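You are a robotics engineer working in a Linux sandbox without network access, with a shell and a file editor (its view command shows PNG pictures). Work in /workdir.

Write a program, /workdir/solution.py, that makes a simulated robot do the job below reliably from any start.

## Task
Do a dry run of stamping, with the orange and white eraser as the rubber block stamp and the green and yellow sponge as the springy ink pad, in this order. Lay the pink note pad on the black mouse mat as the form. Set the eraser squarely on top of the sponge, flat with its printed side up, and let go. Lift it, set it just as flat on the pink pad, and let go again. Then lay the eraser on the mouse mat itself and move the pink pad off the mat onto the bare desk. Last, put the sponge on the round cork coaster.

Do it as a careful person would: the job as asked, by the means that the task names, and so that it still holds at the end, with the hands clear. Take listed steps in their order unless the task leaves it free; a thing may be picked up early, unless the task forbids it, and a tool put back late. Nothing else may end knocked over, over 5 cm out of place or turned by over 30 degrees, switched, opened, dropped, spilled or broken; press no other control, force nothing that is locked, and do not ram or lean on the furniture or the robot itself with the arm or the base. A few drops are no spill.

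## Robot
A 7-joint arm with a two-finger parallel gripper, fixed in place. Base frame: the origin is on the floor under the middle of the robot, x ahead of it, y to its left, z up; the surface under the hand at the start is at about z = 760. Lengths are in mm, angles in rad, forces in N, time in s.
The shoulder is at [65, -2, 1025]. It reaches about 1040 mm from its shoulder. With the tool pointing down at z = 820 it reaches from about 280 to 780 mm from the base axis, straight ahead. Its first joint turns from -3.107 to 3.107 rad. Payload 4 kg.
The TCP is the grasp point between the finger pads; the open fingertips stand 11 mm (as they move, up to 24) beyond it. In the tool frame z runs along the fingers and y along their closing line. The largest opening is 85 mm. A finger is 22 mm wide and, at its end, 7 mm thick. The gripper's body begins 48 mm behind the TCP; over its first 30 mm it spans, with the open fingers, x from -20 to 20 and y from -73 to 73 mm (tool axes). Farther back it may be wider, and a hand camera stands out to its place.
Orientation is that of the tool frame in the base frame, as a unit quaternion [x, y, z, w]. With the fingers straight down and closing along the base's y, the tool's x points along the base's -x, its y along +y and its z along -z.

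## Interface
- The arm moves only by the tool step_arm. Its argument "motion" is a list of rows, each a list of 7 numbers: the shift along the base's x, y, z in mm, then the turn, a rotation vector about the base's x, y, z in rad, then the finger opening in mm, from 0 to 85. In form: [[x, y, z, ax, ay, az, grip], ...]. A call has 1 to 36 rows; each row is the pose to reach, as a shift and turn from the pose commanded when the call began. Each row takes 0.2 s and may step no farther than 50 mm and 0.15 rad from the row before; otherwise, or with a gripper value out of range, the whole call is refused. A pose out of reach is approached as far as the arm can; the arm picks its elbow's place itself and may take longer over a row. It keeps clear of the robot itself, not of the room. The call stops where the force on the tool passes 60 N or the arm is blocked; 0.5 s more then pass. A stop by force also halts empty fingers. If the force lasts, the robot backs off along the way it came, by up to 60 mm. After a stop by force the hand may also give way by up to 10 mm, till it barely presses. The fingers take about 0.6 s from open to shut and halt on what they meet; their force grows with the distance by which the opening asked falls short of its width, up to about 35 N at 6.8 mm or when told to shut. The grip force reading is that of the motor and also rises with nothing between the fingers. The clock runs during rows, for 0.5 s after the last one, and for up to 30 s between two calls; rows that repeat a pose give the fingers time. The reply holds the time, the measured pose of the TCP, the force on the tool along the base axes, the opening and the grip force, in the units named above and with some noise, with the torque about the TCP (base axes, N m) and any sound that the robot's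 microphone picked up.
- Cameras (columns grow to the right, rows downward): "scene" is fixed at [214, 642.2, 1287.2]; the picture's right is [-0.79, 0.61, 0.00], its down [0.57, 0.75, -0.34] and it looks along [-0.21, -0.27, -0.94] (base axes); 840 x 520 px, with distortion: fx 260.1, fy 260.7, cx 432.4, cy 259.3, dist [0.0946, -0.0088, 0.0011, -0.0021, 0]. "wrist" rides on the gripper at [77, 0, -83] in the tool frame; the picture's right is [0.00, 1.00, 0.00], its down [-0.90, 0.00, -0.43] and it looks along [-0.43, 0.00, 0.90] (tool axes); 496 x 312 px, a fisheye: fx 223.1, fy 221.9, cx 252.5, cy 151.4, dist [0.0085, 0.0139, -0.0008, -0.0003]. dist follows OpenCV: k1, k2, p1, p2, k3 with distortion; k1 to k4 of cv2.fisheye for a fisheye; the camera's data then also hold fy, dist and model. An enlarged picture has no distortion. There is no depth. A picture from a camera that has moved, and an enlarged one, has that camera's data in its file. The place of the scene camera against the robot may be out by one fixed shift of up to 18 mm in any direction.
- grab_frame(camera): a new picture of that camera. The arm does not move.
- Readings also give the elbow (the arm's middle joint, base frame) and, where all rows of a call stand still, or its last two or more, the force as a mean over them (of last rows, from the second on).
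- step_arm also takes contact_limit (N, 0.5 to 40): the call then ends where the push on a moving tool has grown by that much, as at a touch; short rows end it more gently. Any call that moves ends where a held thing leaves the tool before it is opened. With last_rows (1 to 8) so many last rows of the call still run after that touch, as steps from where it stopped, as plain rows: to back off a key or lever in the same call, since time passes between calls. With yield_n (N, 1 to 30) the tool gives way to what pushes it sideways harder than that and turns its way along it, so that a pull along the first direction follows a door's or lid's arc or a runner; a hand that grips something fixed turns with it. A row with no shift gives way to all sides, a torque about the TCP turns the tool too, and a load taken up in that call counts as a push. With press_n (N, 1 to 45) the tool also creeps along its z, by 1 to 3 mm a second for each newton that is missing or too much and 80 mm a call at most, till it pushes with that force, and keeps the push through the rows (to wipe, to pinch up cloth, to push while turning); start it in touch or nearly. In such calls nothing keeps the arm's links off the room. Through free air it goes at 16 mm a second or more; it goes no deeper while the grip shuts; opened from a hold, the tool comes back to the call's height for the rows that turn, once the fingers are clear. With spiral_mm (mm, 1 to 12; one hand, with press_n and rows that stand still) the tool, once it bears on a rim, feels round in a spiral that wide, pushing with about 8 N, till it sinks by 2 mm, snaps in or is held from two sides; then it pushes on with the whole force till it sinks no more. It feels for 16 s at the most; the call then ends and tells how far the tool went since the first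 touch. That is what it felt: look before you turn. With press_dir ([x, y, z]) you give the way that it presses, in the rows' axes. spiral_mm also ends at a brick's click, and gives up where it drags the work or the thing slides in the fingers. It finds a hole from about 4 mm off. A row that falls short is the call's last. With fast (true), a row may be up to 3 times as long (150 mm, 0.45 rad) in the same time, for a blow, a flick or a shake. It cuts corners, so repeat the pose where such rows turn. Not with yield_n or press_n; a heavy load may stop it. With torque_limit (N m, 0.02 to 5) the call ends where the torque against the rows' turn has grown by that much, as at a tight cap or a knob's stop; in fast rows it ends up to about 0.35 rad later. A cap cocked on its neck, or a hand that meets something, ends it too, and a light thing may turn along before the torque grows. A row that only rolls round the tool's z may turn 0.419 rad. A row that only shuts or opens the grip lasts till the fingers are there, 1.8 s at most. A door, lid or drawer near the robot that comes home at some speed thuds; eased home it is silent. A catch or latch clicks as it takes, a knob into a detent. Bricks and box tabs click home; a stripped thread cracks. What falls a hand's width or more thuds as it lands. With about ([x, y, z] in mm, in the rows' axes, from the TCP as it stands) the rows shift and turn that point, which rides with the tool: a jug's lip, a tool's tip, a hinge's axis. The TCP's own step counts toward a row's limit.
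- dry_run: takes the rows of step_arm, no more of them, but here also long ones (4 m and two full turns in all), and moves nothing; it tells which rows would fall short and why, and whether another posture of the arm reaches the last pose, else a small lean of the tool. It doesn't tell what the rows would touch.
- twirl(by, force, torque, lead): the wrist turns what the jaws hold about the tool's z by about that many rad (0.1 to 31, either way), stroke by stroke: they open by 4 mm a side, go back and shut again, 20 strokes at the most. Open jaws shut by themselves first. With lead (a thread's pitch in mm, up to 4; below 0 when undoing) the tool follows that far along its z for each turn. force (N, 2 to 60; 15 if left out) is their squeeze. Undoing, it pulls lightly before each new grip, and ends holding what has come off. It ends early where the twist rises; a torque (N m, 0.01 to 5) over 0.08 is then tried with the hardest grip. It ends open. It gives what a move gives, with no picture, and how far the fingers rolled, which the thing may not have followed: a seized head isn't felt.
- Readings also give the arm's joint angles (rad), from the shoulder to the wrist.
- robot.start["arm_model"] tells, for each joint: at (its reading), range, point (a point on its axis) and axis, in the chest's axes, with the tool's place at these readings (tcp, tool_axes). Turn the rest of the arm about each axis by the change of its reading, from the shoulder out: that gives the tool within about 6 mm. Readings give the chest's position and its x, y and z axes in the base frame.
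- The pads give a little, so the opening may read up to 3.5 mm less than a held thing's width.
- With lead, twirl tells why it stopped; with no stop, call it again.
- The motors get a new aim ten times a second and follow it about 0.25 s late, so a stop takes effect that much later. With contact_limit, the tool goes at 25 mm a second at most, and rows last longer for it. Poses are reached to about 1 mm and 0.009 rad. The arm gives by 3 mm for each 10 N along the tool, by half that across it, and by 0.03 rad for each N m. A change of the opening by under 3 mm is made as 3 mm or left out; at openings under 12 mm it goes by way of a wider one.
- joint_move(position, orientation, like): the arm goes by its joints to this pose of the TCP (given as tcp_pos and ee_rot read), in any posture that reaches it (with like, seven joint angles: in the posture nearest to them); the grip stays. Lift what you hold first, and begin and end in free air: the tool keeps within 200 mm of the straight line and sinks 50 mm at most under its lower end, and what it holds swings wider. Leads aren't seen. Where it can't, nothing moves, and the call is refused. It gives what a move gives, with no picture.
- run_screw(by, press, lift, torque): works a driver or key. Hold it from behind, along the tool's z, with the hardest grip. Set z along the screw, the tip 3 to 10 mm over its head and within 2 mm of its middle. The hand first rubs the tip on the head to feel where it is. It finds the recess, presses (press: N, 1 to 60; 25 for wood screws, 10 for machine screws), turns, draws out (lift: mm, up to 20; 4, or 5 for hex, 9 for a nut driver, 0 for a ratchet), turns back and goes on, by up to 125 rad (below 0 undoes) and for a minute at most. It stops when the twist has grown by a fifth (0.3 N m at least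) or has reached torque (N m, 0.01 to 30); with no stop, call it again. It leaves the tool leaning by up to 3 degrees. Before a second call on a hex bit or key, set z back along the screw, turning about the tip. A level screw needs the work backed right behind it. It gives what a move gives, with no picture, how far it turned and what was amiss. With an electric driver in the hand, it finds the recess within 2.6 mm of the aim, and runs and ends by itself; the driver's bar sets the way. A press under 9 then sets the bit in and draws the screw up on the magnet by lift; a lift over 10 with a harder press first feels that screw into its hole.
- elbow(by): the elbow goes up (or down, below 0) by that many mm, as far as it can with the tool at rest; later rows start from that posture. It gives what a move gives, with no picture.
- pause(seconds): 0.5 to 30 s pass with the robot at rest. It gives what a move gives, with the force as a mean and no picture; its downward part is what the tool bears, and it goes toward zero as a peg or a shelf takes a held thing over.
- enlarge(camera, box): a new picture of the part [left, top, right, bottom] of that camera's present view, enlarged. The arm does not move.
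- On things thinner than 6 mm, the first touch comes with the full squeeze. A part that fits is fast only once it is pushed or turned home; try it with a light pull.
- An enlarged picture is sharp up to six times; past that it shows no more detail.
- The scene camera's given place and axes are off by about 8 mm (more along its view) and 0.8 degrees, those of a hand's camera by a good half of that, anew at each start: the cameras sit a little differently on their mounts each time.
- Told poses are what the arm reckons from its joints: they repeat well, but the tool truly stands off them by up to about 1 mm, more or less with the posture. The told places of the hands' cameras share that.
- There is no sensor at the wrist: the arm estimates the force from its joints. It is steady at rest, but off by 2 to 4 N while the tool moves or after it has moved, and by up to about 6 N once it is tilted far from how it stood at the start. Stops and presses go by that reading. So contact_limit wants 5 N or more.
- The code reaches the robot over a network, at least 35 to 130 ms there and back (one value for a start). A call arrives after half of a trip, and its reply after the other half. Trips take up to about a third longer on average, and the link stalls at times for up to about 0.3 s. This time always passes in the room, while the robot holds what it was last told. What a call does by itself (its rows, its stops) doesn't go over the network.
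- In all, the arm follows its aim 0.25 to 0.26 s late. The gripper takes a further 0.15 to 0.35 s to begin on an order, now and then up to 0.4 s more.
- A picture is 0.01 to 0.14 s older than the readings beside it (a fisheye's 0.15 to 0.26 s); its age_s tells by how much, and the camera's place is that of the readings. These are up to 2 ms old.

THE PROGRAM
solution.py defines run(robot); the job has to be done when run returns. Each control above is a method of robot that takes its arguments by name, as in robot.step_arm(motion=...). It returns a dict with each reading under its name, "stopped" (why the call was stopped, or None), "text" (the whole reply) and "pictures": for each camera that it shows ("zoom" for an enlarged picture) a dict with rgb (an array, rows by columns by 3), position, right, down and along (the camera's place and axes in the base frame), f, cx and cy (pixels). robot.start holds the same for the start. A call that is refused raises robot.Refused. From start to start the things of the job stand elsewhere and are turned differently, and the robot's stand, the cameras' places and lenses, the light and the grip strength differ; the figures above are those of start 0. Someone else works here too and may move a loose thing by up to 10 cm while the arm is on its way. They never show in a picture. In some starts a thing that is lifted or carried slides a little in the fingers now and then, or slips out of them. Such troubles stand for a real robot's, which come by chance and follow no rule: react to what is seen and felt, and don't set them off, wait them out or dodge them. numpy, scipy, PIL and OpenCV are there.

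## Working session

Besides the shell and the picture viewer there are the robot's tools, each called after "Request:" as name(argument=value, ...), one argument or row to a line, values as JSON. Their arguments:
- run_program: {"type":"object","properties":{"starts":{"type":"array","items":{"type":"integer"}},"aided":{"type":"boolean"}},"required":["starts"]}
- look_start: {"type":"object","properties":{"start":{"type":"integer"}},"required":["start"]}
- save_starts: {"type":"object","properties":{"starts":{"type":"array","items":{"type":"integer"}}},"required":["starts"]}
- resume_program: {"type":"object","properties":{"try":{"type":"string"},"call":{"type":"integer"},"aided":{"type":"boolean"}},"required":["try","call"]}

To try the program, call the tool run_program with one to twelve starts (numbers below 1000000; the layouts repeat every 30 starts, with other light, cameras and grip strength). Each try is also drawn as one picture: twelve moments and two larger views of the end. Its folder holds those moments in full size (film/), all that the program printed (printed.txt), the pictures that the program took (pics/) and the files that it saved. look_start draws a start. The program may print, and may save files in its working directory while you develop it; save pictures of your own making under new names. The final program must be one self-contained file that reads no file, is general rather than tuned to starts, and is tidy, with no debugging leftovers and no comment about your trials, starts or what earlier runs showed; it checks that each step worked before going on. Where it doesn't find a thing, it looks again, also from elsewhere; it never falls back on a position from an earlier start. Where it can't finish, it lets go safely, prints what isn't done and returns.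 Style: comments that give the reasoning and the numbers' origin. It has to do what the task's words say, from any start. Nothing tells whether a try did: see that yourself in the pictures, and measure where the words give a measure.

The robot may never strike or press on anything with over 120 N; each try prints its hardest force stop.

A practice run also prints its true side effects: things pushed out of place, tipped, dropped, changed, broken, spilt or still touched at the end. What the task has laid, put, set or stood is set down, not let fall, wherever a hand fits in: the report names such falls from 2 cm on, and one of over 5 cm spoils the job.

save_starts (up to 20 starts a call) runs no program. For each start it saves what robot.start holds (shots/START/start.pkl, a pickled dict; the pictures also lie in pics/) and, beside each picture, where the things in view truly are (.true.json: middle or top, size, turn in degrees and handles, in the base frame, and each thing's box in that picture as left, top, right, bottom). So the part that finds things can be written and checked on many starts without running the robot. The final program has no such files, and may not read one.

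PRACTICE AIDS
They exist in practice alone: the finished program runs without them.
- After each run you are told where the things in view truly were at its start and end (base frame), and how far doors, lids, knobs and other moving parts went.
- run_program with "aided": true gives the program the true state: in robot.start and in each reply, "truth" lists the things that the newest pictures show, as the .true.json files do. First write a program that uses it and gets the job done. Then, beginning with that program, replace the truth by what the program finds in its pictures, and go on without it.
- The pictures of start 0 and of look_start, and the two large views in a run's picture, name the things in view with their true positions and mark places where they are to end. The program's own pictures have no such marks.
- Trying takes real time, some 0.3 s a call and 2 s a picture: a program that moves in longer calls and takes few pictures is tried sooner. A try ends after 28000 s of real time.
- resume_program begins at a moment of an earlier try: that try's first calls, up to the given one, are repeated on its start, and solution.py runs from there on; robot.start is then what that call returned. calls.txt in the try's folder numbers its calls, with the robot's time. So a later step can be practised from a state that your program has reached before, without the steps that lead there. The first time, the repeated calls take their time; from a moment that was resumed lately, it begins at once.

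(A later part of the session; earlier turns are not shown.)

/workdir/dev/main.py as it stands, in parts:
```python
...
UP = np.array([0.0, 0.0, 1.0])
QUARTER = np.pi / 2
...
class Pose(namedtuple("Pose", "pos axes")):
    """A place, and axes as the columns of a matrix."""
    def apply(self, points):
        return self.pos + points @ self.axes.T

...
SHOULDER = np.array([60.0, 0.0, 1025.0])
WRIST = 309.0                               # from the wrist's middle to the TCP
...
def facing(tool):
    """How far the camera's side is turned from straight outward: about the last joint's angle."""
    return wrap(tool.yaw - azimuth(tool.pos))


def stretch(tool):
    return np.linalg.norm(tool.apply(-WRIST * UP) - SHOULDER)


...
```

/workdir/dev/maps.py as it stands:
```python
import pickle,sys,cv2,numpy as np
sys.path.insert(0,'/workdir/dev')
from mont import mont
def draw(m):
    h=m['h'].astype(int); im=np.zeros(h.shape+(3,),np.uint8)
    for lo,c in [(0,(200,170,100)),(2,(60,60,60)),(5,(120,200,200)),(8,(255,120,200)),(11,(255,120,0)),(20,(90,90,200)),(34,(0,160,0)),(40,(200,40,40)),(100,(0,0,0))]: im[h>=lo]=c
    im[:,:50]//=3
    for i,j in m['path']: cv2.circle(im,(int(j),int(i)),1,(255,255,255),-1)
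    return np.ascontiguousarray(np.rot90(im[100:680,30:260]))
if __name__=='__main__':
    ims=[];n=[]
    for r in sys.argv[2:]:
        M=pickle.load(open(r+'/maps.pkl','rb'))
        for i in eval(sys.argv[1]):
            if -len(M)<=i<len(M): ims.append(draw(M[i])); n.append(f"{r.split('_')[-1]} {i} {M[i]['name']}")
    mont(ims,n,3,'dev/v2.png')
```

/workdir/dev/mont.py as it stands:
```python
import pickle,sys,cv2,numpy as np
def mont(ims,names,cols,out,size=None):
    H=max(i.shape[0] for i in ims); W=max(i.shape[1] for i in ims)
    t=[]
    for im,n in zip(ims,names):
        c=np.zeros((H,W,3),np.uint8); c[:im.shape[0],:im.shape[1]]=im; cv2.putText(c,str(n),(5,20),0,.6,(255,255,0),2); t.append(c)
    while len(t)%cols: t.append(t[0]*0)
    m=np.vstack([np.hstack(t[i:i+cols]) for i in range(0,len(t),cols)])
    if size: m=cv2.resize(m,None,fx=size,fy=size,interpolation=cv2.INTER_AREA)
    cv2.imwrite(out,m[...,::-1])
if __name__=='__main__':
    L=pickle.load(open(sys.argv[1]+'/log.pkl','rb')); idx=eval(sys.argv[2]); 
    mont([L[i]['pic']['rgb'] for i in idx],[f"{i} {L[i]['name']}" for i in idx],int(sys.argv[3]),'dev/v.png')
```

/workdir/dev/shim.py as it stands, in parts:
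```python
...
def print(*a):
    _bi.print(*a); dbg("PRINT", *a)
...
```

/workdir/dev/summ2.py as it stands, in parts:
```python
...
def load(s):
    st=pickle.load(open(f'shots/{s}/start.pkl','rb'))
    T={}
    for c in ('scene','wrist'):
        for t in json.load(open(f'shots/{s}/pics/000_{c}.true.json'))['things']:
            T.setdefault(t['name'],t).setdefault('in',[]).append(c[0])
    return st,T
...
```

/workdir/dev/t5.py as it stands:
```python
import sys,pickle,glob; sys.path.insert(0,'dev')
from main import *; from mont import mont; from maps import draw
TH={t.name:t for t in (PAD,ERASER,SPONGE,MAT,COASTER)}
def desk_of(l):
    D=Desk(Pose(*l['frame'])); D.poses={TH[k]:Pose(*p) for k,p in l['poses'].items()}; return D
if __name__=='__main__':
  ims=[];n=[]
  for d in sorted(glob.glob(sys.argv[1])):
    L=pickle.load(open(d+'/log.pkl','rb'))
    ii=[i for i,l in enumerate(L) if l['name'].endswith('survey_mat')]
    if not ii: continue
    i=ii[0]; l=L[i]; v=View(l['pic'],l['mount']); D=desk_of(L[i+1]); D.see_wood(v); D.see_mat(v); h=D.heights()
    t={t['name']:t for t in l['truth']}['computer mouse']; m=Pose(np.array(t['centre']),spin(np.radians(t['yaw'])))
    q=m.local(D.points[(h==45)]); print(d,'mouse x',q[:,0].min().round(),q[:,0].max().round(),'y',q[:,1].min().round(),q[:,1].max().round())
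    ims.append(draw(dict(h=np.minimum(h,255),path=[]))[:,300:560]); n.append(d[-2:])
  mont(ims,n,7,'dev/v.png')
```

Request:
run_program(
  starts=[9,17,22,16,20],
  aided=true,
)

```text
start 9: the program ran to its end; ended at 221 s after 126 calls; force stops 0; side effects: none; picture: runs/011_start9/film.png
truly, at the start (base frame, mm): sticky notes middle [291.0, 320.0, 765.0], turned -50.0 degrees; mouse mat middle [575.0, 233.0, 761.0], turned -46.0 degrees; eraser middle [207.0, 404.0, 766.0], turned 140.0 degrees; sponge middle [665.0, 241.0, 779.0]; plywood desk top [566.0, 424.0, 760.0], turned -45.0 degrees; coaster middle [60.0, 675.0, 763.0], turned -45.0 degrees; intake fan middle [831.0, -31.0, 865.0], turned to -0.0 degrees (shut 0.0, open 360.0); computer glass door middle [799.0, 190.0, 996.0], turned to 0.0 degrees (shut 0.0, open 48.0); computer mouse middle [498.0, 259.0, 783.0], turned -45.0 degrees; right mouse button middle [529.0, 274.0, 789.0], slid to -0.0 (shut 0.0, open 1.0); scroll wheel middle [518.0, 284.0, 786.0], turned to -0.0 degrees (shut 0.0, open 360.0); left mouse button middle [507.0, 294.0, 789.0], slid to -0.0 (shut 0.0, open 1.0); processor fan middle [921.0, 150.0, 1070.0], turned to 0.0 degrees (shut 0.0, open 360.0); dust filter tray middle [859.0, 125.0, 775.0], slid to 0.0 (shut 0.0, open 190.0); desktop computer middle [897.0, 99.0, 982.0], turned -45.0 degrees; number pad enter key middle [405.0, 330.0, 786.0], slid to -0.0 (shut 0.0, open 4.0)
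truly, at the end (base frame, mm): sticky notes middle [320.0, 312.0, 765.0], turned -45.0 degrees; mouse mat middle [576.0, 233.0, 761.0], turned -46.0 degrees; eraser middle [599.0, 202.0, 769.0], turned -45.0 degrees; sponge middle [58.0, 676.0, 782.0]; plywood desk top [566.0, 424.0, 760.0], turned -45.0 degrees; coaster middle [60.0, 675.0, 763.0], turned -45.0 degrees; right mouse button middle [529.0, 274.0, 789.0], slid to -0.0 (shut 0.0, open 1.0); scroll wheel middle [518.0, 284.0, 786.0], turned to -0.0 degrees (shut 0.0, open 360.0); computer mouse middle [498.0, 259.0, 783.0], turned -45.0 degrees; left mouse button middle [507.0, 294.0, 789.0], slid to -0.0 (shut 0.0, open 1.0); forward thumb button middle [481.0, 288.0, 784.0], slid to -0.0 (shut 0.0, open 1.0); number pad enter key middle [405.0, 330.0, 786.0], slid to -0.0 (shut 0.0, open 4.0); number pad plus key middle [431.0, 358.0, 788.0], slid to -0.0 (shut 0.0, open 4.0); number pad minus key middle [451.0, 378.0, 790.0], slid to -0.0 (shut 0.0, open 4.0); lock key middle [468.0, 395.0, 791.0], slid to -0.0 (shut 0.0, open 4.0); monitor power button middle [671.0, 412.0, 945.0], slid to -0.0 (shut 0.0, open 2.0)
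truly, parts that move: intake fan turns from 0 (shut) to 360 (open) degrees: -0 at the start, -0 to -0 on the way, -0 at the end; computer glass door turns from 0 (shut) to 48 (open) degrees: 0 at the start, 0 to 0 on the way, 0 at the end; right mouse button slides from 0 (shut) to 1 (open) mm: -0 at the start, -0 to -0 on the way, -0 at the end; scroll wheel turns from 0 (shut) to 360 (open) degrees: -0 at the start, -0 to -0 on the way, -0 at the end; left mouse button slides from 0 (shut) to 1 (open) mm: -0 at the start, -0 to -0 on the way, -0 at the end; processor fan turns from 0 (shut) to 360 (open) degrees: 0 at the start, 0 to 0 on the way, 0 at the end; dust filter tray slides from 0 (shut) to 190 (open) mm: 0 at the start, 0 to 0 on the way, 0 at the end; number pad enter key slides from 0 (shut) to 4 (open) mm: -0 at the start, -0 to -0 on the way, -0 at the end
Done.

start 17: the program ran to its end; ended at 255 s after 151 calls; force stops 0; side effects: none; picture: runs/011_start17/film.png
truly, at the start (base frame, mm): sticky notes middle [350.0, 350.0, 765.0], turned -45.0 degrees; mouse mat middle [611.0, 268.0, 761.0], turned -46.0 degrees; eraser middle [182.0, 502.0, 766.0], turned 79.0 degrees; sponge middle [700.0, 276.0, 779.0]; plywood desk top [601.0, 460.0, 760.0], turned -45.0 degrees; coaster middle [163.0, 784.0, 763.0], turned -45.0 degrees; computer mouse middle [533.0, 294.0, 783.0], turned -45.0 degrees; right mouse button middle [565.0, 309.0, 789.0], slid to -0.0 (shut 0.0, open 1.0); left mouse button middle [542.0, 329.0, 789.0], slid to -0.0 (shut 0.0, open 1.0); number pad enter key middle [440.0, 366.0, 786.0], slid to -0.0 (shut 0.0, open 4.0); number pad dot key middle [420.0, 372.0, 785.0], slid to -0.0 (shut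 0.0, open 4.0); number pad three key middle [433.0, 386.0, 786.0], slid to -0.0 (shut 0.0, open 4.0); number pad zero key middle [399.0, 392.0, 785.0], slid to -0.0 (shut 0.0, open 4.0); number pad plus key middle [467.0, 393.0, 788.0], slid to -0.0 (shut 0.0, open 4.0); number pad two key middle [420.0, 399.0, 786.0], slid to -0.0 (shut 0.0, open 4.0); number pad six key middle [446.0, 399.0, 787.0], slid to -0.0 (shut 0.0, open 4.0)
truly, at the end (base frame, mm): sticky notes middle [198.0, 506.0, 765.0], turned -45.0 degrees; mouse mat middle [611.0, 268.0, 761.0], turned -46.0 degrees; eraser middle [627.0, 241.0, 769.0], turned 136.0 degrees; sponge middle [164.0, 788.0, 782.0]; plywood desk top [601.0, 460.0, 760.0], turned -45.0 degrees; coaster middle [163.0, 784.0, 763.0], turned -45.0 degrees; right mouse button middle [565.0, 309.0, 789.0], slid to -0.0 (shut 0.0, open 1.0); scroll wheel middle [553.0, 319.0, 786.0], turned to -0.0 degrees (shut 0.0, open 360.0); computer mouse middle [533.0, 294.0, 783.0], turned -45.0 degrees; left mouse button middle [542.0, 329.0, 789.0], slid to -0.0 (shut 0.0, open 1.0); forward thumb button middle [517.0, 323.0, 784.0], slid to -0.0 (shut 0.0, open 1.0); computer glass door middle [834.0, 225.0, 996.0], turned to 0.0 degrees (shut 0.0, open 48.0); number pad plus key middle [467.0, 393.0, 788.0], slid to -0.0 (shut 0.0, open 4.0); number pad enter key middle [440.0, 366.0, 786.0], slid to -0.0 (shut 0.0, open 4.0); number pad minus key middle [487.0, 413.0, 790.0], slid to -0.0 (shut 0.0, open 4.0); monitor power button middle [706.0, 447.0, 945.0], slid to -0.0 (shut 0.0, open 2.0)
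truly, parts that move: right mouse button slides from 0 (shut) to 1 (open) mm: -0 at the start, -0 to -0 on the way, -0 at the end; left mouse button slides from 0 (shut) to 1 (open) mm: -0 at the start, -0 to -0 on the way, -0 at the end; number pad enter key slides from 0 (shut) to 4 (open) mm: -0 at the start, -0 to -0 on the way, -0 at the end; number pad dot key slides from 0 (shut) to 4 (open) mm: -0 at the start, -0 to -0 on the way, -0 at the end; number pad three key slides from 0 (shut) to 4 (open) mm: -0 at the start, -0 to -0 on the way, -0 at the end; number pad zero key slides from 0 (shut) to 4 (open) mm: -0 at the start, -0 to -0 on the way, -0 at the end; number pad plus key slides from 0 (shut) to 4 (open) mm: -0 at the start, -0 to -0 on the way, -0 at the end; number pad two key slides from 0 (shut) to 4 (open) mm: -0 at the start, -0 to -0 on the way, -0 at the end
Mishap: stopped in row 5: the held thing left the tool; the commanded pose is now the measured one
Mishap: stopped in row 5: the held thing left the tool; the commanded pose is now the measured one
Done.

start 22: the program ran to its end; ended at 239 s after 138 calls; force stops 0; side effects: none; picture: runs/011_start22/film.png
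truly, at the start (base frame, mm): sticky notes middle [445.0, 50.0, 765.0], turned -90.0 degrees; mouse mat middle [571.0, -193.0, 761.0], turned -91.0 degrees; eraser middle [428.0, 311.0, 766.0], turned 34.0 degrees; sponge middle [640.0, -250.0, 779.0]; plywood desk top [700.0, -50.0, 760.0], turned -90.0 degrees; coaster middle [478.0, 510.0, 763.0], turned -96.0 degrees; fn key middle [508.0, 190.0, 785.0], slid to -0.0 (shut 0.0, open 4.0); second alt key middle [508.0, 214.0, 785.0], slid to -0.0 (shut 0.0, open 4.0); menu key middle [509.0, 166.0, 785.0], slid to -0.0 (shut 0.0, open 4.0); second ctrl key middle [509.0, 142.0, 785.0], slid to -0.0 (shut 0.0, open 4.0); slash key middle [527.0, 192.0, 786.0], slid to -0.0 (shut 0.0, open 4.0); dot key middle [527.0, 211.0, 786.0], slid to -0.0 (shut 0.0, open 4.0); comma key middle [527.0, 231.0, 786.0], slid to -0.0 (shut 0.0, open 4.0); second shift key middle [528.0, 157.0, 786.0], slid to -0.0 (shut 0.0, open 4.0); left key middle [509.0, 116.0, 785.0], slid to -0.0 (shut 0.0, open 4.0); m key middle [527.0, 250.0, 786.0], slid to -0.0 (shut 0.0, open 4.0)
truly, at the end (base frame, mm): sticky notes middle [447.0, 44.0, 765.0], turned -90.0 degrees; mouse mat middle [572.0, -193.0, 761.0], turned -91.0 degrees; eraser middle [567.0, -230.0, 769.0], turned 90.0 degrees; sponge middle [480.0, 507.0, 782.0]; plywood desk top [700.0, -50.0, 760.0], turned -90.0 degrees; coaster middle [478.0, 510.0, 763.0], turned -96.0 degrees; right mouse button middle [568.0, -131.0, 789.0], slid to -0.0 (shut 0.0, open 1.0); scroll wheel middle [567.0, -116.0, 786.0], turned to -0.0 degrees (shut 0.0, open 360.0); computer mouse middle [535.0, -119.0, 783.0], turned -90.0 degrees; left mouse button middle [566.0, -101.0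, 789.0], slid to -0.0 (shut 0.0, open 1.0); computer glass door middle [699.0, -381.0, 996.0], turned to 0.0 degrees (shut 0.0, open 48.0); number pad plus key middle [558.0, -3.0, 788.0], slid to -0.0 (shut 0.0, open 4.0); number pad enter key middle [520.0, -3.0, 786.0], slid to -0.0 (shut 0.0, open 4.0); monitor power button middle [765.0, -134.0, 945.0], slid to -0.0 (shut 0.0, open 2.0); number pad minus key middle [586.0, -2.0, 790.0], slid to -0.0 (shut 0.0, open 4.0); lock key middle [610.0, -2.0, 791.0], slid to -0.0 (shut 0.0, open 4.0)
truly, parts that move: fn key slides from 0 (shut) to 4 (open) mm: -0 at the start, -0 to -0 on the way, -0 at the end; second alt key slides from 0 (shut) to 4 (open) mm: -0 at the start, -0 to -0 on the way, -0 at the end; menu key slides from 0 (shut) to 4 (open) mm: -0 at the start, -0 to -0 on the way, -0 at the end; second ctrl key slides from 0 (shut) to 4 (open) mm: -0 at the start, -0 to -0 on the way, -0 at the end; slash key slides from 0 (shut) to 4 (open) mm: -0 at the start, -0 to -0 on the way, -0 at the end; dot key slides from 0 (shut) to 4 (open) mm: -0 at the start, -0 to -0 on the way, -0 at the end; comma key slides from 0 (shut) to 4 (open) mm: -0 at the start, -0 to -0 on the way, -0 at the end; second shift key slides from 0 (shut) to 4 (open) mm: -0 at the start, -0 to -0 on the way, -0 at the end
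Mishap: stopped in row 3: the held thing left the tool; the commanded pose is now the measured one
Done.

start 16: the program ran to its end; ended at 222 s after 131 calls; force stops 0; side effects: none; picture: runs/011_start16/film.png
truly, at the start (base frame, mm): sticky notes middle [315.0, 385.0, 765.0], turned -45.0 degrees; mouse mat middle [575.0, 304.0, 761.0], turned -46.0 degrees; eraser middle [201.0, 474.0, 766.0], turned -21.0 degrees; sponge middle [665.0, 311.0, 779.0]; plywood desk top [565.0, 495.0, 760.0], turned -45.0 degrees; coaster middle [60.0, 746.0, 763.0], turned -45.0 degrees; alt key middle [141.0, 646.0, 785.0], slid to -0.0 (shut 0.0, open 4.0); sys key middle [124.0, 663.0, 785.0], slid to -0.0 (shut 0.0, open 4.0); space key middle [192.0, 596.0, 785.0], slid to -0.0 (shut 0.0, open 4.0); ctrl key middle [107.0, 679.0, 785.0], slid to -0.0 (shut 0.0, open 4.0); x key middle [163.0, 651.0, 786.0], slid to -0.0 (shut 0.0, open 4.0); c key middle [177.0, 638.0, 786.0], slid to -0.0 (shut 0.0, open 4.0); z key middle [149.0, 665.0, 786.0], slid to -0.0 (shut 0.0, open 4.0); v key middle [190.0, 625.0, 786.0], slid to -0.0 (shut 0.0, open 4.0); b key middle [204.0, 611.0, 786.0], slid to -0.0 (shut 0.0, open 4.0); shift key middle [127.0, 686.0, 786.0], slid to -0.0 (shut 0.0, open 4.0)
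truly, at the end (base frame, mm): sticky notes middle [318.0, 384.0, 765.0], turned -44.0 degrees; mouse mat middle [576.0, 304.0, 761.0], turned -46.0 degrees; eraser middle [598.0, 276.0, 769.0], turned 135.0 degrees; sponge middle [59.0, 751.0, 782.0]; plywood desk top [565.0, 495.0, 760.0], turned -45.0 degrees; coaster middle [60.0, 746.0, 763.0], turned -45.0 degrees; right mouse button middle [529.0, 345.0, 789.0], slid to -0.0 (shut 0.0, open 1.0); scroll wheel middle [518.0, 355.0, 786.0], turned to -0.0 degrees (shut 0.0, open 360.0); computer mouse middle [498.0, 329.0, 783.0], turned -45.0 degrees; left mouse button middle [507.0, 364.0, 789.0], slid to -0.0 (shut 0.0, open 1.0); back thumb button middle [471.0, 346.0, 784.0], slid to -0.0 (shut 0.0, open 1.0); forward thumb button middle [481.0, 359.0, 784.0], slid to -0.0 (shut 0.0, open 1.0); number pad plus key middle [431.0, 428.0, 788.0], slid to -0.0 (shut 0.0, open 4.0); number pad enter key middle [405.0, 401.0, 786.0], slid to -0.0 (shut 0.0, open 4.0); number pad minus key middle [451.0, 449.0, 790.0], slid to -0.0 (shut 0.0, open 4.0); lock key middle [468.0, 466.0, 791.0], slid to -0.0 (shut 0.0, open 4.0)
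truly, parts that move: alt key slides from 0 (shut) to 4 (open) mm: -0 at the start, -0 to -0 on the way, -0 at the end; sys key slides from 0 (shut) to 4 (open) mm: -0 at the start, -0 to -0 on the way, -0 at the end; space key slides from 0 (shut) to 4 (open) mm: -0 at the start, -0 to -0 on the way, -0 at the end; ctrl key slides from 0 (shut) to 4 (open) mm: -0 at the start, -0 to -0 on the way, -0 at the end; x key slides from 0 (shut) to 4 (open) mm: -0 at the start, -0 to -0 on the way, -0 at the end; c key slides from 0 (shut) to 4 (open) mm: -0 at the start, -0 to -0 on the way, -0 at the end; z key slides from 0 (shut) to 4 (open) mm: -0 at the start, -0 to -0 on the way, -0 at the end; v key slides from 0 (shut) to 4 (open) mm: -0 at the start, -0 to -0 on the way, -0 at the end
Mishap: the note pad is no longer where it was
Done.

start 20: the program ran to its end; ended at 265 s after 144 calls; force stops 0; side effects: none; picture: runs/011_start20/film.png
truly, at the start (base frame, mm): sticky notes middle [350.0, 350.0, 765.0], turned -45.0 degrees; mouse mat middle [611.0, 268.0, 761.0], turned -46.0 degrees; eraser middle [193.0, 514.0, 766.0], turned -43.0 degrees; sponge middle [700.0, 276.0, 779.0]; plywood desk top [601.0, 460.0, 760.0], turned -45.0 degrees; coaster middle [226.0, 866.0, 763.0], turned 48.0 degrees; computer mouse middle [533.0, 294.0, 783.0], turned -45.0 degrees; right mouse button middle [565.0, 309.0, 789.0], slid to -0.0 (shut 0.0, open 1.0); scroll wheel middle [553.0, 319.0, 786.0], turned to -0.0 degrees (shut 0.0, open 360.0); left mouse button middle [542.0, 329.0, 789.0], slid to -0.0 (shut 0.0, open 1.0); number pad enter key middle [440.0, 366.0, 786.0], slid to -0.0 (shut 0.0, open 4.0); number pad dot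 key middle [420.0, 372.0, 785.0], slid to -0.0 (shut 0.0, open 4.0); number pad three key middle [433.0, 386.0, 786.0], slid to -0.0 (shut 0.0, open 4.0); number pad plus key middle [467.0, 393.0, 788.0], slid to -0.0 (shut 0.0, open 4.0); number pad six key middle [446.0, 399.0, 787.0], slid to -0.0 (shut 0.0, open 4.0); number pad zero key middle [399.0, 392.0, 785.0], slid to -0.0 (shut 0.0, open 4.0)
truly, at the end (base frame, mm): sticky notes middle [298.0, 406.0, 765.0], turned -45.0 degrees; mouse mat middle [611.0, 268.0, 761.0], turned -46.0 degrees; eraser middle [634.0, 241.0, 769.0], turned -44.0 degrees; sponge middle [702.0, 277.0, 779.0]; plywood desk top [601.0, 460.0, 760.0], turned -45.0 degrees; coaster middle [226.0, 866.0, 763.0], turned 48.0 degrees; function twelve key middle [402.0, 530.0, 791.0], slid to -0.0 (shut 0.0, open 4.0); print key middle [419.0, 514.0, 791.0], slid to -0.0 (shut 0.0, open 4.0); function eleven key middle [388.0, 544.0, 791.0], slid to -0.0 (shut 0.0, open 4.0); scroll key middle [432.0, 500.0, 791.0], slid to -0.0 (shut 0.0, open 4.0); ins key middle [402.0, 497.0, 790.0], slid to -0.0 (shut 0.0, open 4.0); backspace key middle [378.0, 520.0, 790.0], slid to -0.0 (shut 0.0, open 4.0); home key middle [415.0, 483.0, 790.0], slid to -0.0 (shut 0.0, open 4.0); function ten key middle [374.0, 557.0, 791.0], slid to -0.0 (shut 0.0, open 4.0); pause key middle [446.0, 487.0, 791.0], slid to -0.0 (shut 0.0, open 4.0); delete key middle [388.0, 483.0, 788.0], slid to -0.0 (shut 0.0, open 4.0)
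truly, parts that move: right mouse button slides from 0 (shut) to 1 (open) mm: -0 at the start, -0 to -0 on the way, -0 at the end; scroll wheel turns from 0 (shut) to 360 (open) degrees: -0 at the start, -0 to -0 on the way, -0 at the end; left mouse button slides from 0 (shut) to 1 (open) mm: -0 at the start, -0 to -0 on the way, -0 at the end; number pad enter key slides from 0 (shut) to 4 (open) mm: -0 at the start, -0 to -0 on the way, -0 at the end; number pad dot key slides from 0 (shut) to 4 (open) mm: -0 at the start, -0 to -0 on the way, -0 at the end; number pad three key slides from 0 (shut) to 4 (open) mm: -0 at the start, -0 to -0 on the way, -0 at the end; number pad plus key slides from 0 (shut) to 4 (open) mm: -0 at the start, -0 to -0 on the way, -0 at the end; number pad six key slides from 0 (shut) to 4 (open) mm: -0 at the start, -0 to -0 on the way, -0 at the end
Mishap: stopped in row 3: the held thing left the tool; the commanded pose is now the measured one
Mishap: the sponge does not sit in the fingers as it should
Mishap: the arm fell short of its aim
Mishap: the arm fell short of its aim
Mishap: the arm fell short of its aim
Mishap: the arm fell short of its aim
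Mishap: the arm fell short of its aim
Mishap: the arm fell short of its aim
Stopped: gave up after 7 attempts
Not done: sponge onto coaster
```

```bash
cd /workdir && n=$(grep -n "sponge->coaster" runs/011_start20/out.txt | head -1 | cut -d: -f1); tail -n +$((n-8)) runs/011_start20/out.txt | sed 's/transfer\///' | cut -c1-190 | head -60; python3 dev/maps.py "range(12)" runs/011_start20 runs/011_start17; python3 - <<'EOF'
import pickle
L=pickle.load(open('/workdir/runs/011_start20/log.pkl','rb'))
print([(i,l['read']['joint angles']) for i,l in enumerate(L)][-8:])
EOF
```

```text
  [110] t=194 find rows=8 z=951.4 w=85.2 f=0.0 F=[1.9, 0.6, -0.1] q6,7=[0.841, -1.335] 
  [111] PIC 32 find
      sees (0.3s) note pad [-76.  49.   0.] yaw=-180 err=[2.  1.5 0.1] tilt=0
      coaster True [-442.  322.    0.] yaw=0 err=[ 3.6 -7.6  0.1] tilt=0
  [112] t=198 find/look_over rows=8 z=881.7 w=85.2 f=0.1 F=[1.8, 1.2, 1.2] q6,7=[0.56, -2.429] 
  [113] PIC 33 find/look_over
      sees (0.4s) 
      coaster True [-442.  322.    0.] yaw=0 err=[ 3.6 -7.6  0.1] tilt=0
    plan (0.1s) sponge->coaster width=66.0 lean=0.75 toolyaw=105 place=[-442.  322.    6.] yaw=-75 stretch=675
  [114] t=203 pick rows=18 z=870.1 w=82.0 f=0.1 F=[1.4, 0.7, -2.4] q6,7=[1.34, -1.988] 
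  [115] t=207 pick rows=18 z=837.8 w=82.0 f=0.1 F=[1.0, 0.6, -1.5] q6,7=[1.232, -1.958] 
  [116] PIC 34 pick
      sees (0.4s) sponge [301. 237.   3.] yaw=180 err=[-0.3  0.5  0.1] tilt=None; eraser [279. 165.   3.] yaw=1 err=[0.4 0.6 0.1] tilt=0
  [117] t=209 pick rows=2 z=837.6 w=82.0 f=0.0 F=[1.0, 1.0, -2.0] q6,7=[1.237, -1.96] 
  [118] t=213 pick rows=17 z=790.7 w=82.0 f=0.0 F=[1.1, -0.7, -1.7] q6,7=[1.196, -2.0] 
  [119] t=215 pick rows=1 z=794.6 w=46.0 f=6.4 F=[0.5, 0.6, 2.7] q6,7=[1.189, -1.993] 
  [120] t=216 pick rows=3 z=804.8 w=45.2 f=4.9 F=[1.8, 0.7, -2.8] q6,7=[1.196, -1.981] 
  [121] PIC 35 pick
      sees (0.2s) 
PRINT Mishap: the sponge does not sit in the fingers as it should
  [122] t=217 free_hand/carry rows=2 z=805.5 w=45.2 f=4.6 F=[1.6, -0.3, -2.9] q6,7=[1.19, -1.993] 
  [123] t=220 free_hand/set_down rows=9 z=795.6 w=45.6 f=5.4 F=[0.7, 0.2, -0.2] q6,7=[1.203, -1.986] stopped in row 9: the force on the tool changed by as much as was asked; the commanded po
  [124] t=221 free_hand/set_down rows=2 z=796.8 w=45.6 f=5.3 F=[0.3, -0.4, 0.1] q6,7=[1.18, -2.002] 
  [125] t=222 free_hand/set_down rows=1 z=796.7 w=82.4 f=0.1 F=[0.3, 0.0, -1.5] q6,7=[1.18, -2.002] 
  [126] t=224 free_hand/set_down rows=5 z=862.8 w=82.4 f=0.1 F=[1.1, 0.7, -1.8] q6,7=[1.321, -1.974] 
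  [127] t=228 find/look_over rows=18 z=881.8 w=82.4 f=0.1 F=[1.6, 0.6, 0.6] q6,7=[0.539, -2.457] 
  [128] PIC 36 find/look_over
      sees (0.2s) 
      coaster True [-442.  320.    0.] yaw=0 err=[ 2.2 -9.   0.1] tilt=0
  [129] t=233 find/look_over rows=18 z=884.6 w=82.4 f=0.1 F=[1.4, 0.9, -0.6] q6,7=[-0.604, -2.635] 
  [130] PIC 37 find/look_over
      sees (0.3s) sponge [302. 239.   3.] yaw=-179 err=[0.8 1.2 0.1] tilt=None; eraser [279. 164.   3.] yaw=1 err=[0.3 0.1 0.1] tilt=0
    plan (0.1s) sponge->coaster width=66.0 lean=0.75 toolyaw=105 place=[-442.  320.    6.] yaw=-75 stretch=673
  [131] t=235 pick rows=11 z=877.8 w=82.4 f=0.0 F=[0.0, -0.3, -1.8] q6,7=[-1.185, -3.061] 
PRINT Mishap: the arm fell short of its aim
  [132] t=238 find/look_over rows=17 z=879.7 w=82.4 f=0.1 F=[0.7, -0.1, 0.3] q6,7=[-1.255, -2.464] 
PRINT Mishap: the arm fell short of its aim
  [133] t=241 find/look_over rows=9 z=881.5 w=82.4 f=0.1 F=[3.9, 0.1, 2.6] q6,7=[-1.501, -2.615] 
  [134] PIC 38 find/look_over
      sees (0.2s) 
      coaster True [-442.  324.    0.] yaw=0 err=[ 5.  -6.2  0.1] tilt=0
  [135] t=246 find/look_over rows=18 z=885.3 w=82.4 f=0.0 F=[0.4, 1.9, -0.8] q6,7=[-1.688, -2.323] 
  [136] PIC 39 find/look_over
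      sees (0.3s) sponge [302. 239.   3.] yaw=-179 err=[0.5 1.2 0.1] tilt=None; eraser [279. 164.   3.] yaw=1 err=[0.1 0.  0.1] tilt=0
    plan (0.1s) sponge->coaster width=66.0 lean=0.75 toolyaw=105 place=[-442.  324.    6.] yaw=-75 stretch=676
  [137] t=248 pick rows=11 z=878.2 w=82.4 f=0.1 F=[1.4, 0.3, -0.4] q6,7=[-1.264, -3.065] 
PRINT Mishap: the arm fell short of its aim
  [138] t=251 find/look_over rows=17 z=879.3 w=82.4 f=0.1 F=[1.9, -0.5, 1.2] q6,7=[-1.234, -2.457] 
PRINT Mishap: the arm fell short of its aim
  [139] t=254 find/look_over rows=9 z=882.6 w=82.4 f=0.0 F=[1.5, -0.8, 2.3] q6,7=[-1.491, -2.592] 
  [140] PIC 40 find/look_over
      sees (0.2s) 
      coaster True [-440.  320.    0.] yaw=0 err=[  3.7 -10.4   0.1] tilt=0
  [141] t=259 find/look_over rows=18 z=884.2 w=82.4 f=0.1 F=[0.1, 0.3, -1.7] q6,7=[-1.714, -2.339] 
  [142] PIC 41 find/look_over
      sees (0.3s) sponge [302. 239.   3.] yaw=-179 err=[0.6 1.5 0.1] tilt=None; eraser [279. 165.   3.] yaw=1 err=[0.2 0.4 0.1] tilt=0
    plan (0.1s) sponge->coaster width=66.0 lean=0.75 toolyaw=105 place=[-440.  320.    6.] yaw=-75 stretch=672
  [143] t=262 pick rows=11 z=877.4 w=82.4 f=0.0 F=[2.1, 0.2, -2.1] q6,7=[-1.248, -3.065] 
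PRINT Mishap: the arm fell short of its aim
  [144] t=265 find/look_over rows=17 z=879.2 w=82.4 f=0.0 F=[1.2, 0.2, 1.0] q6,7=[-1.29, -2.461] 
[(34, [0.637, 1.101, -0.208, 0.995, 1.018, 1.232, -1.958]), (35, [0.644, 1.155, -0.183, 0.981, 1.016, 1.196, -1.981]), (36, [1.066, 0.922, -0.497, 1.714, 2.742, 0.539, -2.457]), (37, [0.714, 0.749, 0.532, 1.491, 2.473, -0.604, -2.635]), (38, [1.89, 2.077, 2.377, 1.761, 0.372, -1.501, -2.615]), (39, [1.014, 1.506, 1.974, 1.494, 1.251, -1.688, -2.323]), (40, [1.894, 2.059, 2.356, 1.747, 0.382, -1.491, -2.592]), (41, [1.007, 1.529, 2.005, 1.494, 1.225, -1.714, -2.339])]
```

View /workdir/dev/v2.png

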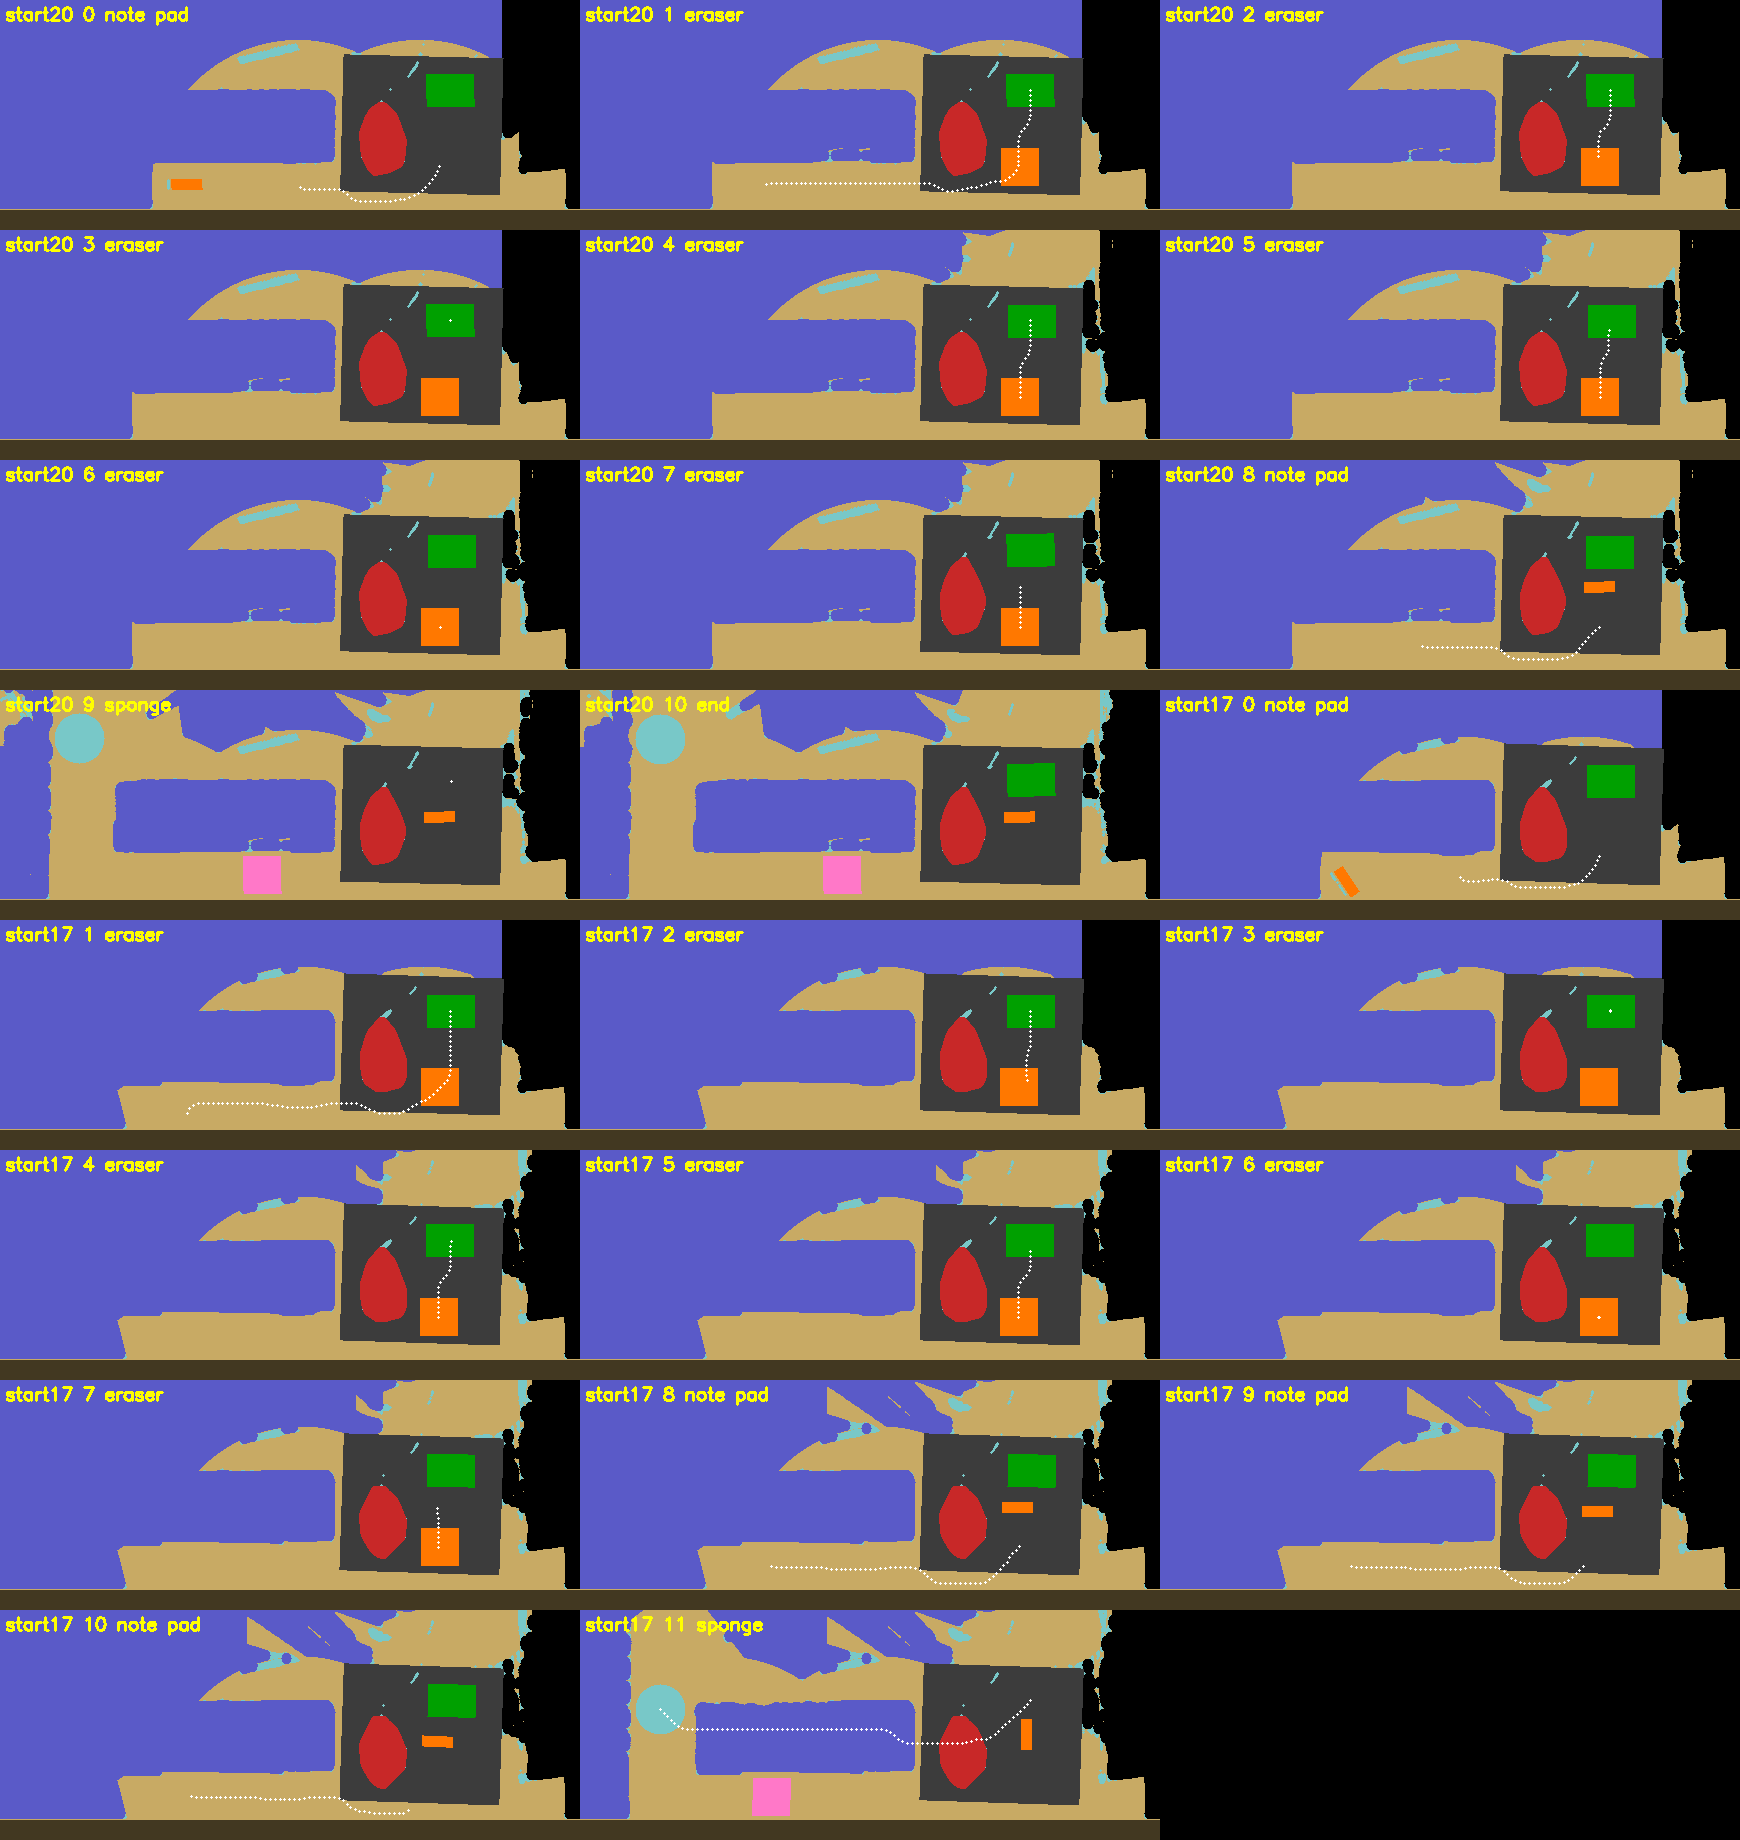

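```bash
cd /workdir && cat > dev/t10.py <<'EOF'
import sys,pickle,glob; sys.path.insert(0,'/workdir/dev')
from t5 import *
def bend(tool):
    w=tool.apply(-WRIST*UP)-SHOULDER; d=np.linalg.norm(w); r=np.hypot(*w[:2])
    phi=QUARTER+np.arctan2(w[2],r)-np.arccos(np.clip((d*d+314.4**2-420.8**2)/(2*d*314.4),-1,1))
    z=tool.axes[:,2]; return phi,phi-np.arctan2(z[:2]@w[:2]/r,-z[2])
if __name__=='__main__':
  L=pickle.load(open(sys.argv[1]+'/log.pkl','rb'))
  for i,l in enumerate(L):
    r=l['read']; t=Pose(np.array(r['tcp_pos']),Rotation.from_quat(r['ee_rot']).as_matrix())
    print(i,l['name'][-10:],f"fac={facing(t):.2f} lean={np.arctan2(t.axes[2,0],-t.axes[2,2]):.2f} str={stretch(t):.0f}",np.round(bend(t),2),np.round(r['joint angles'],1))
EOF
python3 dev/t10.py runs/011_start20 | head -38; python3 dev/t10.py runs/011_start22 | tail -14; python3 dev/mont.py runs/011_start20 "[32,33,34,35]" 4
```

```text
0 /sight_pad fac=0.00 lean=0.44 str=343 [1.11 0.66] [-0.6 -0.3 -0.8  2.2 -0.5  0.8  0.5]
1 /sight_pad fac=0.00 lean=0.45 str=344 [1.11 0.66] [-0.4 -0.3 -0.9  2.2 -0.6  0.8  0.7]
2 /calibrate fac=-1.65 lean=0.45 str=519 [0.99 1.16] [ 1.5  0.6  0.4  1.6  0.3  1.1 -2. ]
3 /calibrate fac=1.64 lean=0.45 str=492 [0.78 0.94] [-0.1  1.1 -1.3  1.7  0.7  1.1  1.2]
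4 /calibrate fac=-0.01 lean=0.44 str=307 [0.44 0.  ] [ 0.9  0.4  0.   2.3  0.3  0.  -0.3]
5 /calibrate fac=-0.00 lean=-0.00 str=501 [0.91 0.91] [ 0.7  0.6 -0.3  1.7  0.2  0.9 -0.2]
6 survey fac=-0.00 lean=0.44 str=366 [0.91 0.47] [ 0.6  0.1 -0.3  2.1  0.1  0.5 -0.1]
7 survey fac=-0.09 lean=0.45 str=356 [0.83 0.39] [ 0.7  0.1 -0.3  2.2  0.2  0.4 -0.3]
8 survey fac=-0.09 lean=0.45 str=356 [0.83 0.39] [ 0.7  0.1 -0.3  2.2  0.2  0.4 -0.3]
9 survey_mat fac=0.45 lean=0.44 str=411 [0.88 0.52] [-0.2  0.3 -0.4  2.  -0.2  0.5  0.7]
10 nsfer/pick fac=-0.09 lean=0.00 str=461 [0.66 0.66] [ 0.8  0.7 -0.2  1.8  0.2  0.7 -0.2]
11 nsfer/pick fac=-0.08 lean=0.00 str=462 [0.64 0.64] [ 0.8  0.7 -0.2  1.8  0.2  0.7 -0.2]
12 transfer fac=0.45 lean=0.00 str=572 [1.04 1.04] [ 0.2  0.7 -0.2  1.4  0.2  1.   0.3]
13 nsfer/pick fac=1.06 lean=0.00 str=539 [0.85 0.85] [ 1.   0.9 -0.6  1.5  0.5  0.9  0.6]
14 nsfer/pick fac=1.08 lean=0.00 str=537 [0.83 0.82] [ 1.   0.9 -0.6  1.5  0.6  0.9  0.7]
15 sfer/bring fac=2.02 lean=-0.00 str=577 [0.94 0.94] [ 0.   0.9 -0.6  1.3  0.6  1.1  1.6]
16 sfer/bring fac=1.97 lean=0.00 str=709 [1.43 1.43] [ 0.3  1.2 -0.6  0.5  0.6  1.5  1.8]
17 transfer fac=1.96 lean=-0.00 str=726 [1.66 1.66] [ 0.3  1.2 -0.6  0.3  0.5  1.7  1.9]
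18 nsfer/pick fac=-1.17 lean=0.25 str=683 [1.31 1.24] [ 0.5  1.1 -0.   0.8  0.3  1.2 -1.4]
19 nsfer/pick fac=-1.18 lean=0.25 str=679 [1.28 1.2 ] [ 0.5  1.1 -0.   0.8  0.3  1.2 -1.4]
20 sfer/bring fac=-1.17 lean=0.24 str=662 [1.21 1.14] [ 0.5  1.  -0.   0.9  0.3  1.2 -1.4]
21 sfer/bring fac=-1.12 lean=0.25 str=526 [0.81 0.73] [ 0.5  0.8  0.   1.6  0.3  0.8 -1.5]
22 transfer fac=-1.16 lean=0.25 str=537 [0.98 0.91] [ 0.5  0.6  0.   1.5  0.3  0.9 -1.5]
23 survey_mat fac=0.45 lean=0.44 str=410 [0.88 0.52] [-0.5  0.4 -0.9  2.   0.2  0.5  0.3]
24 nsfer/pick fac=-1.11 lean=0.00 str=561 [0.93 0.93] [ 0.3  0.8 -0.2  1.4  0.1  0.9 -1.2]
25 nsfer/pick fac=-1.11 lean=0.00 str=559 [0.9 0.9] [ 0.3  0.8 -0.1  1.4  0.1  0.9 -1.2]
26 transfer fac=-1.17 lean=-0.00 str=643 [1.23 1.23] [ 0.3  0.9 -0.1  1.   0.1  1.2 -1.2]
27 nsfer/pick fac=0.46 lean=0.00 str=558 [0.88 0.88] [ 0.1  0.9 -0.5  1.4  0.4  0.9  0.1]
28 /look_over fac=-0.00 lean=0.45 str=413 [0.74 0.3 ] [ 0.1  0.4 -0.3  2.   0.4  0.3 -0.4]
29 nsfer/pick fac=0.45 lean=-0.00 str=558 [0.88 0.89] [ 0.1  0.9 -0.5  1.4  0.4  0.9  0.1]
30 nsfer/pick fac=0.45 lean=0.00 str=555 [0.86 0.86] [ 0.1  0.9 -0.5  1.4  0.5  0.9  0.1]
31 transfer fac=-0.25 lean=0.00 str=492 [0.87 0.86] [ 0.7  0.6 -0.5  1.7  0.3  0.9 -0.5]
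32 nsfer/find fac=-0.69 lean=0.45 str=501 [1.   0.71] [ 1.5  0.5 -0.3  1.7  0.7  0.8 -1.3]
33 /look_over fac=-0.01 lean=1.05 str=484 [ 0.56 -0.48] [ 1.   0.9 -0.5  1.7  2.7  0.6 -2.4]
34 nsfer/pick fac=-1.19 lean=0.75 str=647 [1.05 0.99] [ 0.6  1.1 -0.2  1.   1.   1.2 -2. ]
35 nsfer/pick fac=-1.19 lean=0.75 str=649 [1.01 0.94] [ 0.6  1.2 -0.2  1.   1.   1.2 -2. ]
36 /look_over fac=0.00 lean=1.04 str=485 [ 0.57 -0.47] [ 1.1  0.9 -0.5  1.7  2.7  0.5 -2.5]
37 /look_over fac=-0.00 lean=0.45 str=549 [0.96 0.51] [ 0.7  0.7  0.5  1.5  2.5 -0.6 -2.6]
29 transfer fac=-1.14 lean=0.00 str=579 [1.07 1.06] [-0.9  1.  -1.2  1.3  0.9  1.4 -1.8]
30 nsfer/pick fac=0.50 lean=-0.00 str=494 [0.74 0.74] [-1.1  1.2 -1.4  1.7  1.2  1.3 -0.4]
31 nsfer/pick fac=0.49 lean=0.01 str=490 [0.71 0.7 ] [-1.2  1.2 -1.3  1.7  1.2  1.3 -0.4]
32 transfer fac=-0.11 lean=0.00 str=416 [0.74 0.73] [-0.7  1.  -1.5  1.9  1.1  1.3 -1.1]
33 nsfer/find fac=-0.79 lean=0.44 str=474 [0.96 0.72] [ 0.3  0.8 -1.3  1.7  1.2  1.3 -1.9]
34 /look_over fac=-0.00 lean=0.45 str=505 [0.86 0.41] [ 0.2  1.1 -1.3  1.6  1.5  1.1 -1. ]
35 nsfer/pick fac=-1.17 lean=0.61 str=590 [0.93 0.85] [-0.5  1.1 -0.8  1.3  1.3  1.4 -2.1]
36 nsfer/pick fac=-1.18 lean=0.61 str=589 [0.87 0.8 ] [-0.5  1.1 -0.8  1.3  1.4  1.4 -2.2]
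37 sfer/bring fac=-0.97 lean=0.61 str=517 [0.75 0.53] [ 0.4  1.1 -1.   1.6  1.6  1.4 -2.2]
38 sfer/bring fac=-0.88 lean=0.61 str=559 [0.8  0.51] [ 0.7  1.2 -1.   1.4  1.6  1.3 -2. ]
39 transfer fac=-0.95 lean=0.60 str=547 [0.88 0.63] [ 0.7  1.1 -1.1  1.5  1.5  1.4 -2. ]
40 /look_over fac=-0.00 lean=0.45 str=509 [0.88 0.43] [ 0.2  1.1 -1.4  1.6  1.5  1.1 -1. ]
41 /look_over fac=0.01 lean=0.44 str=260 [0.48 0.04] [-0.9  0.8 -1.6  2.4  1.5  1.  -1.6]
42 /look_over fac=-0.01 lean=0.44 str=426 [0.73 0.29] [-1.2  1.  -1.4  1.9  1.5  1.1 -1.2]
```

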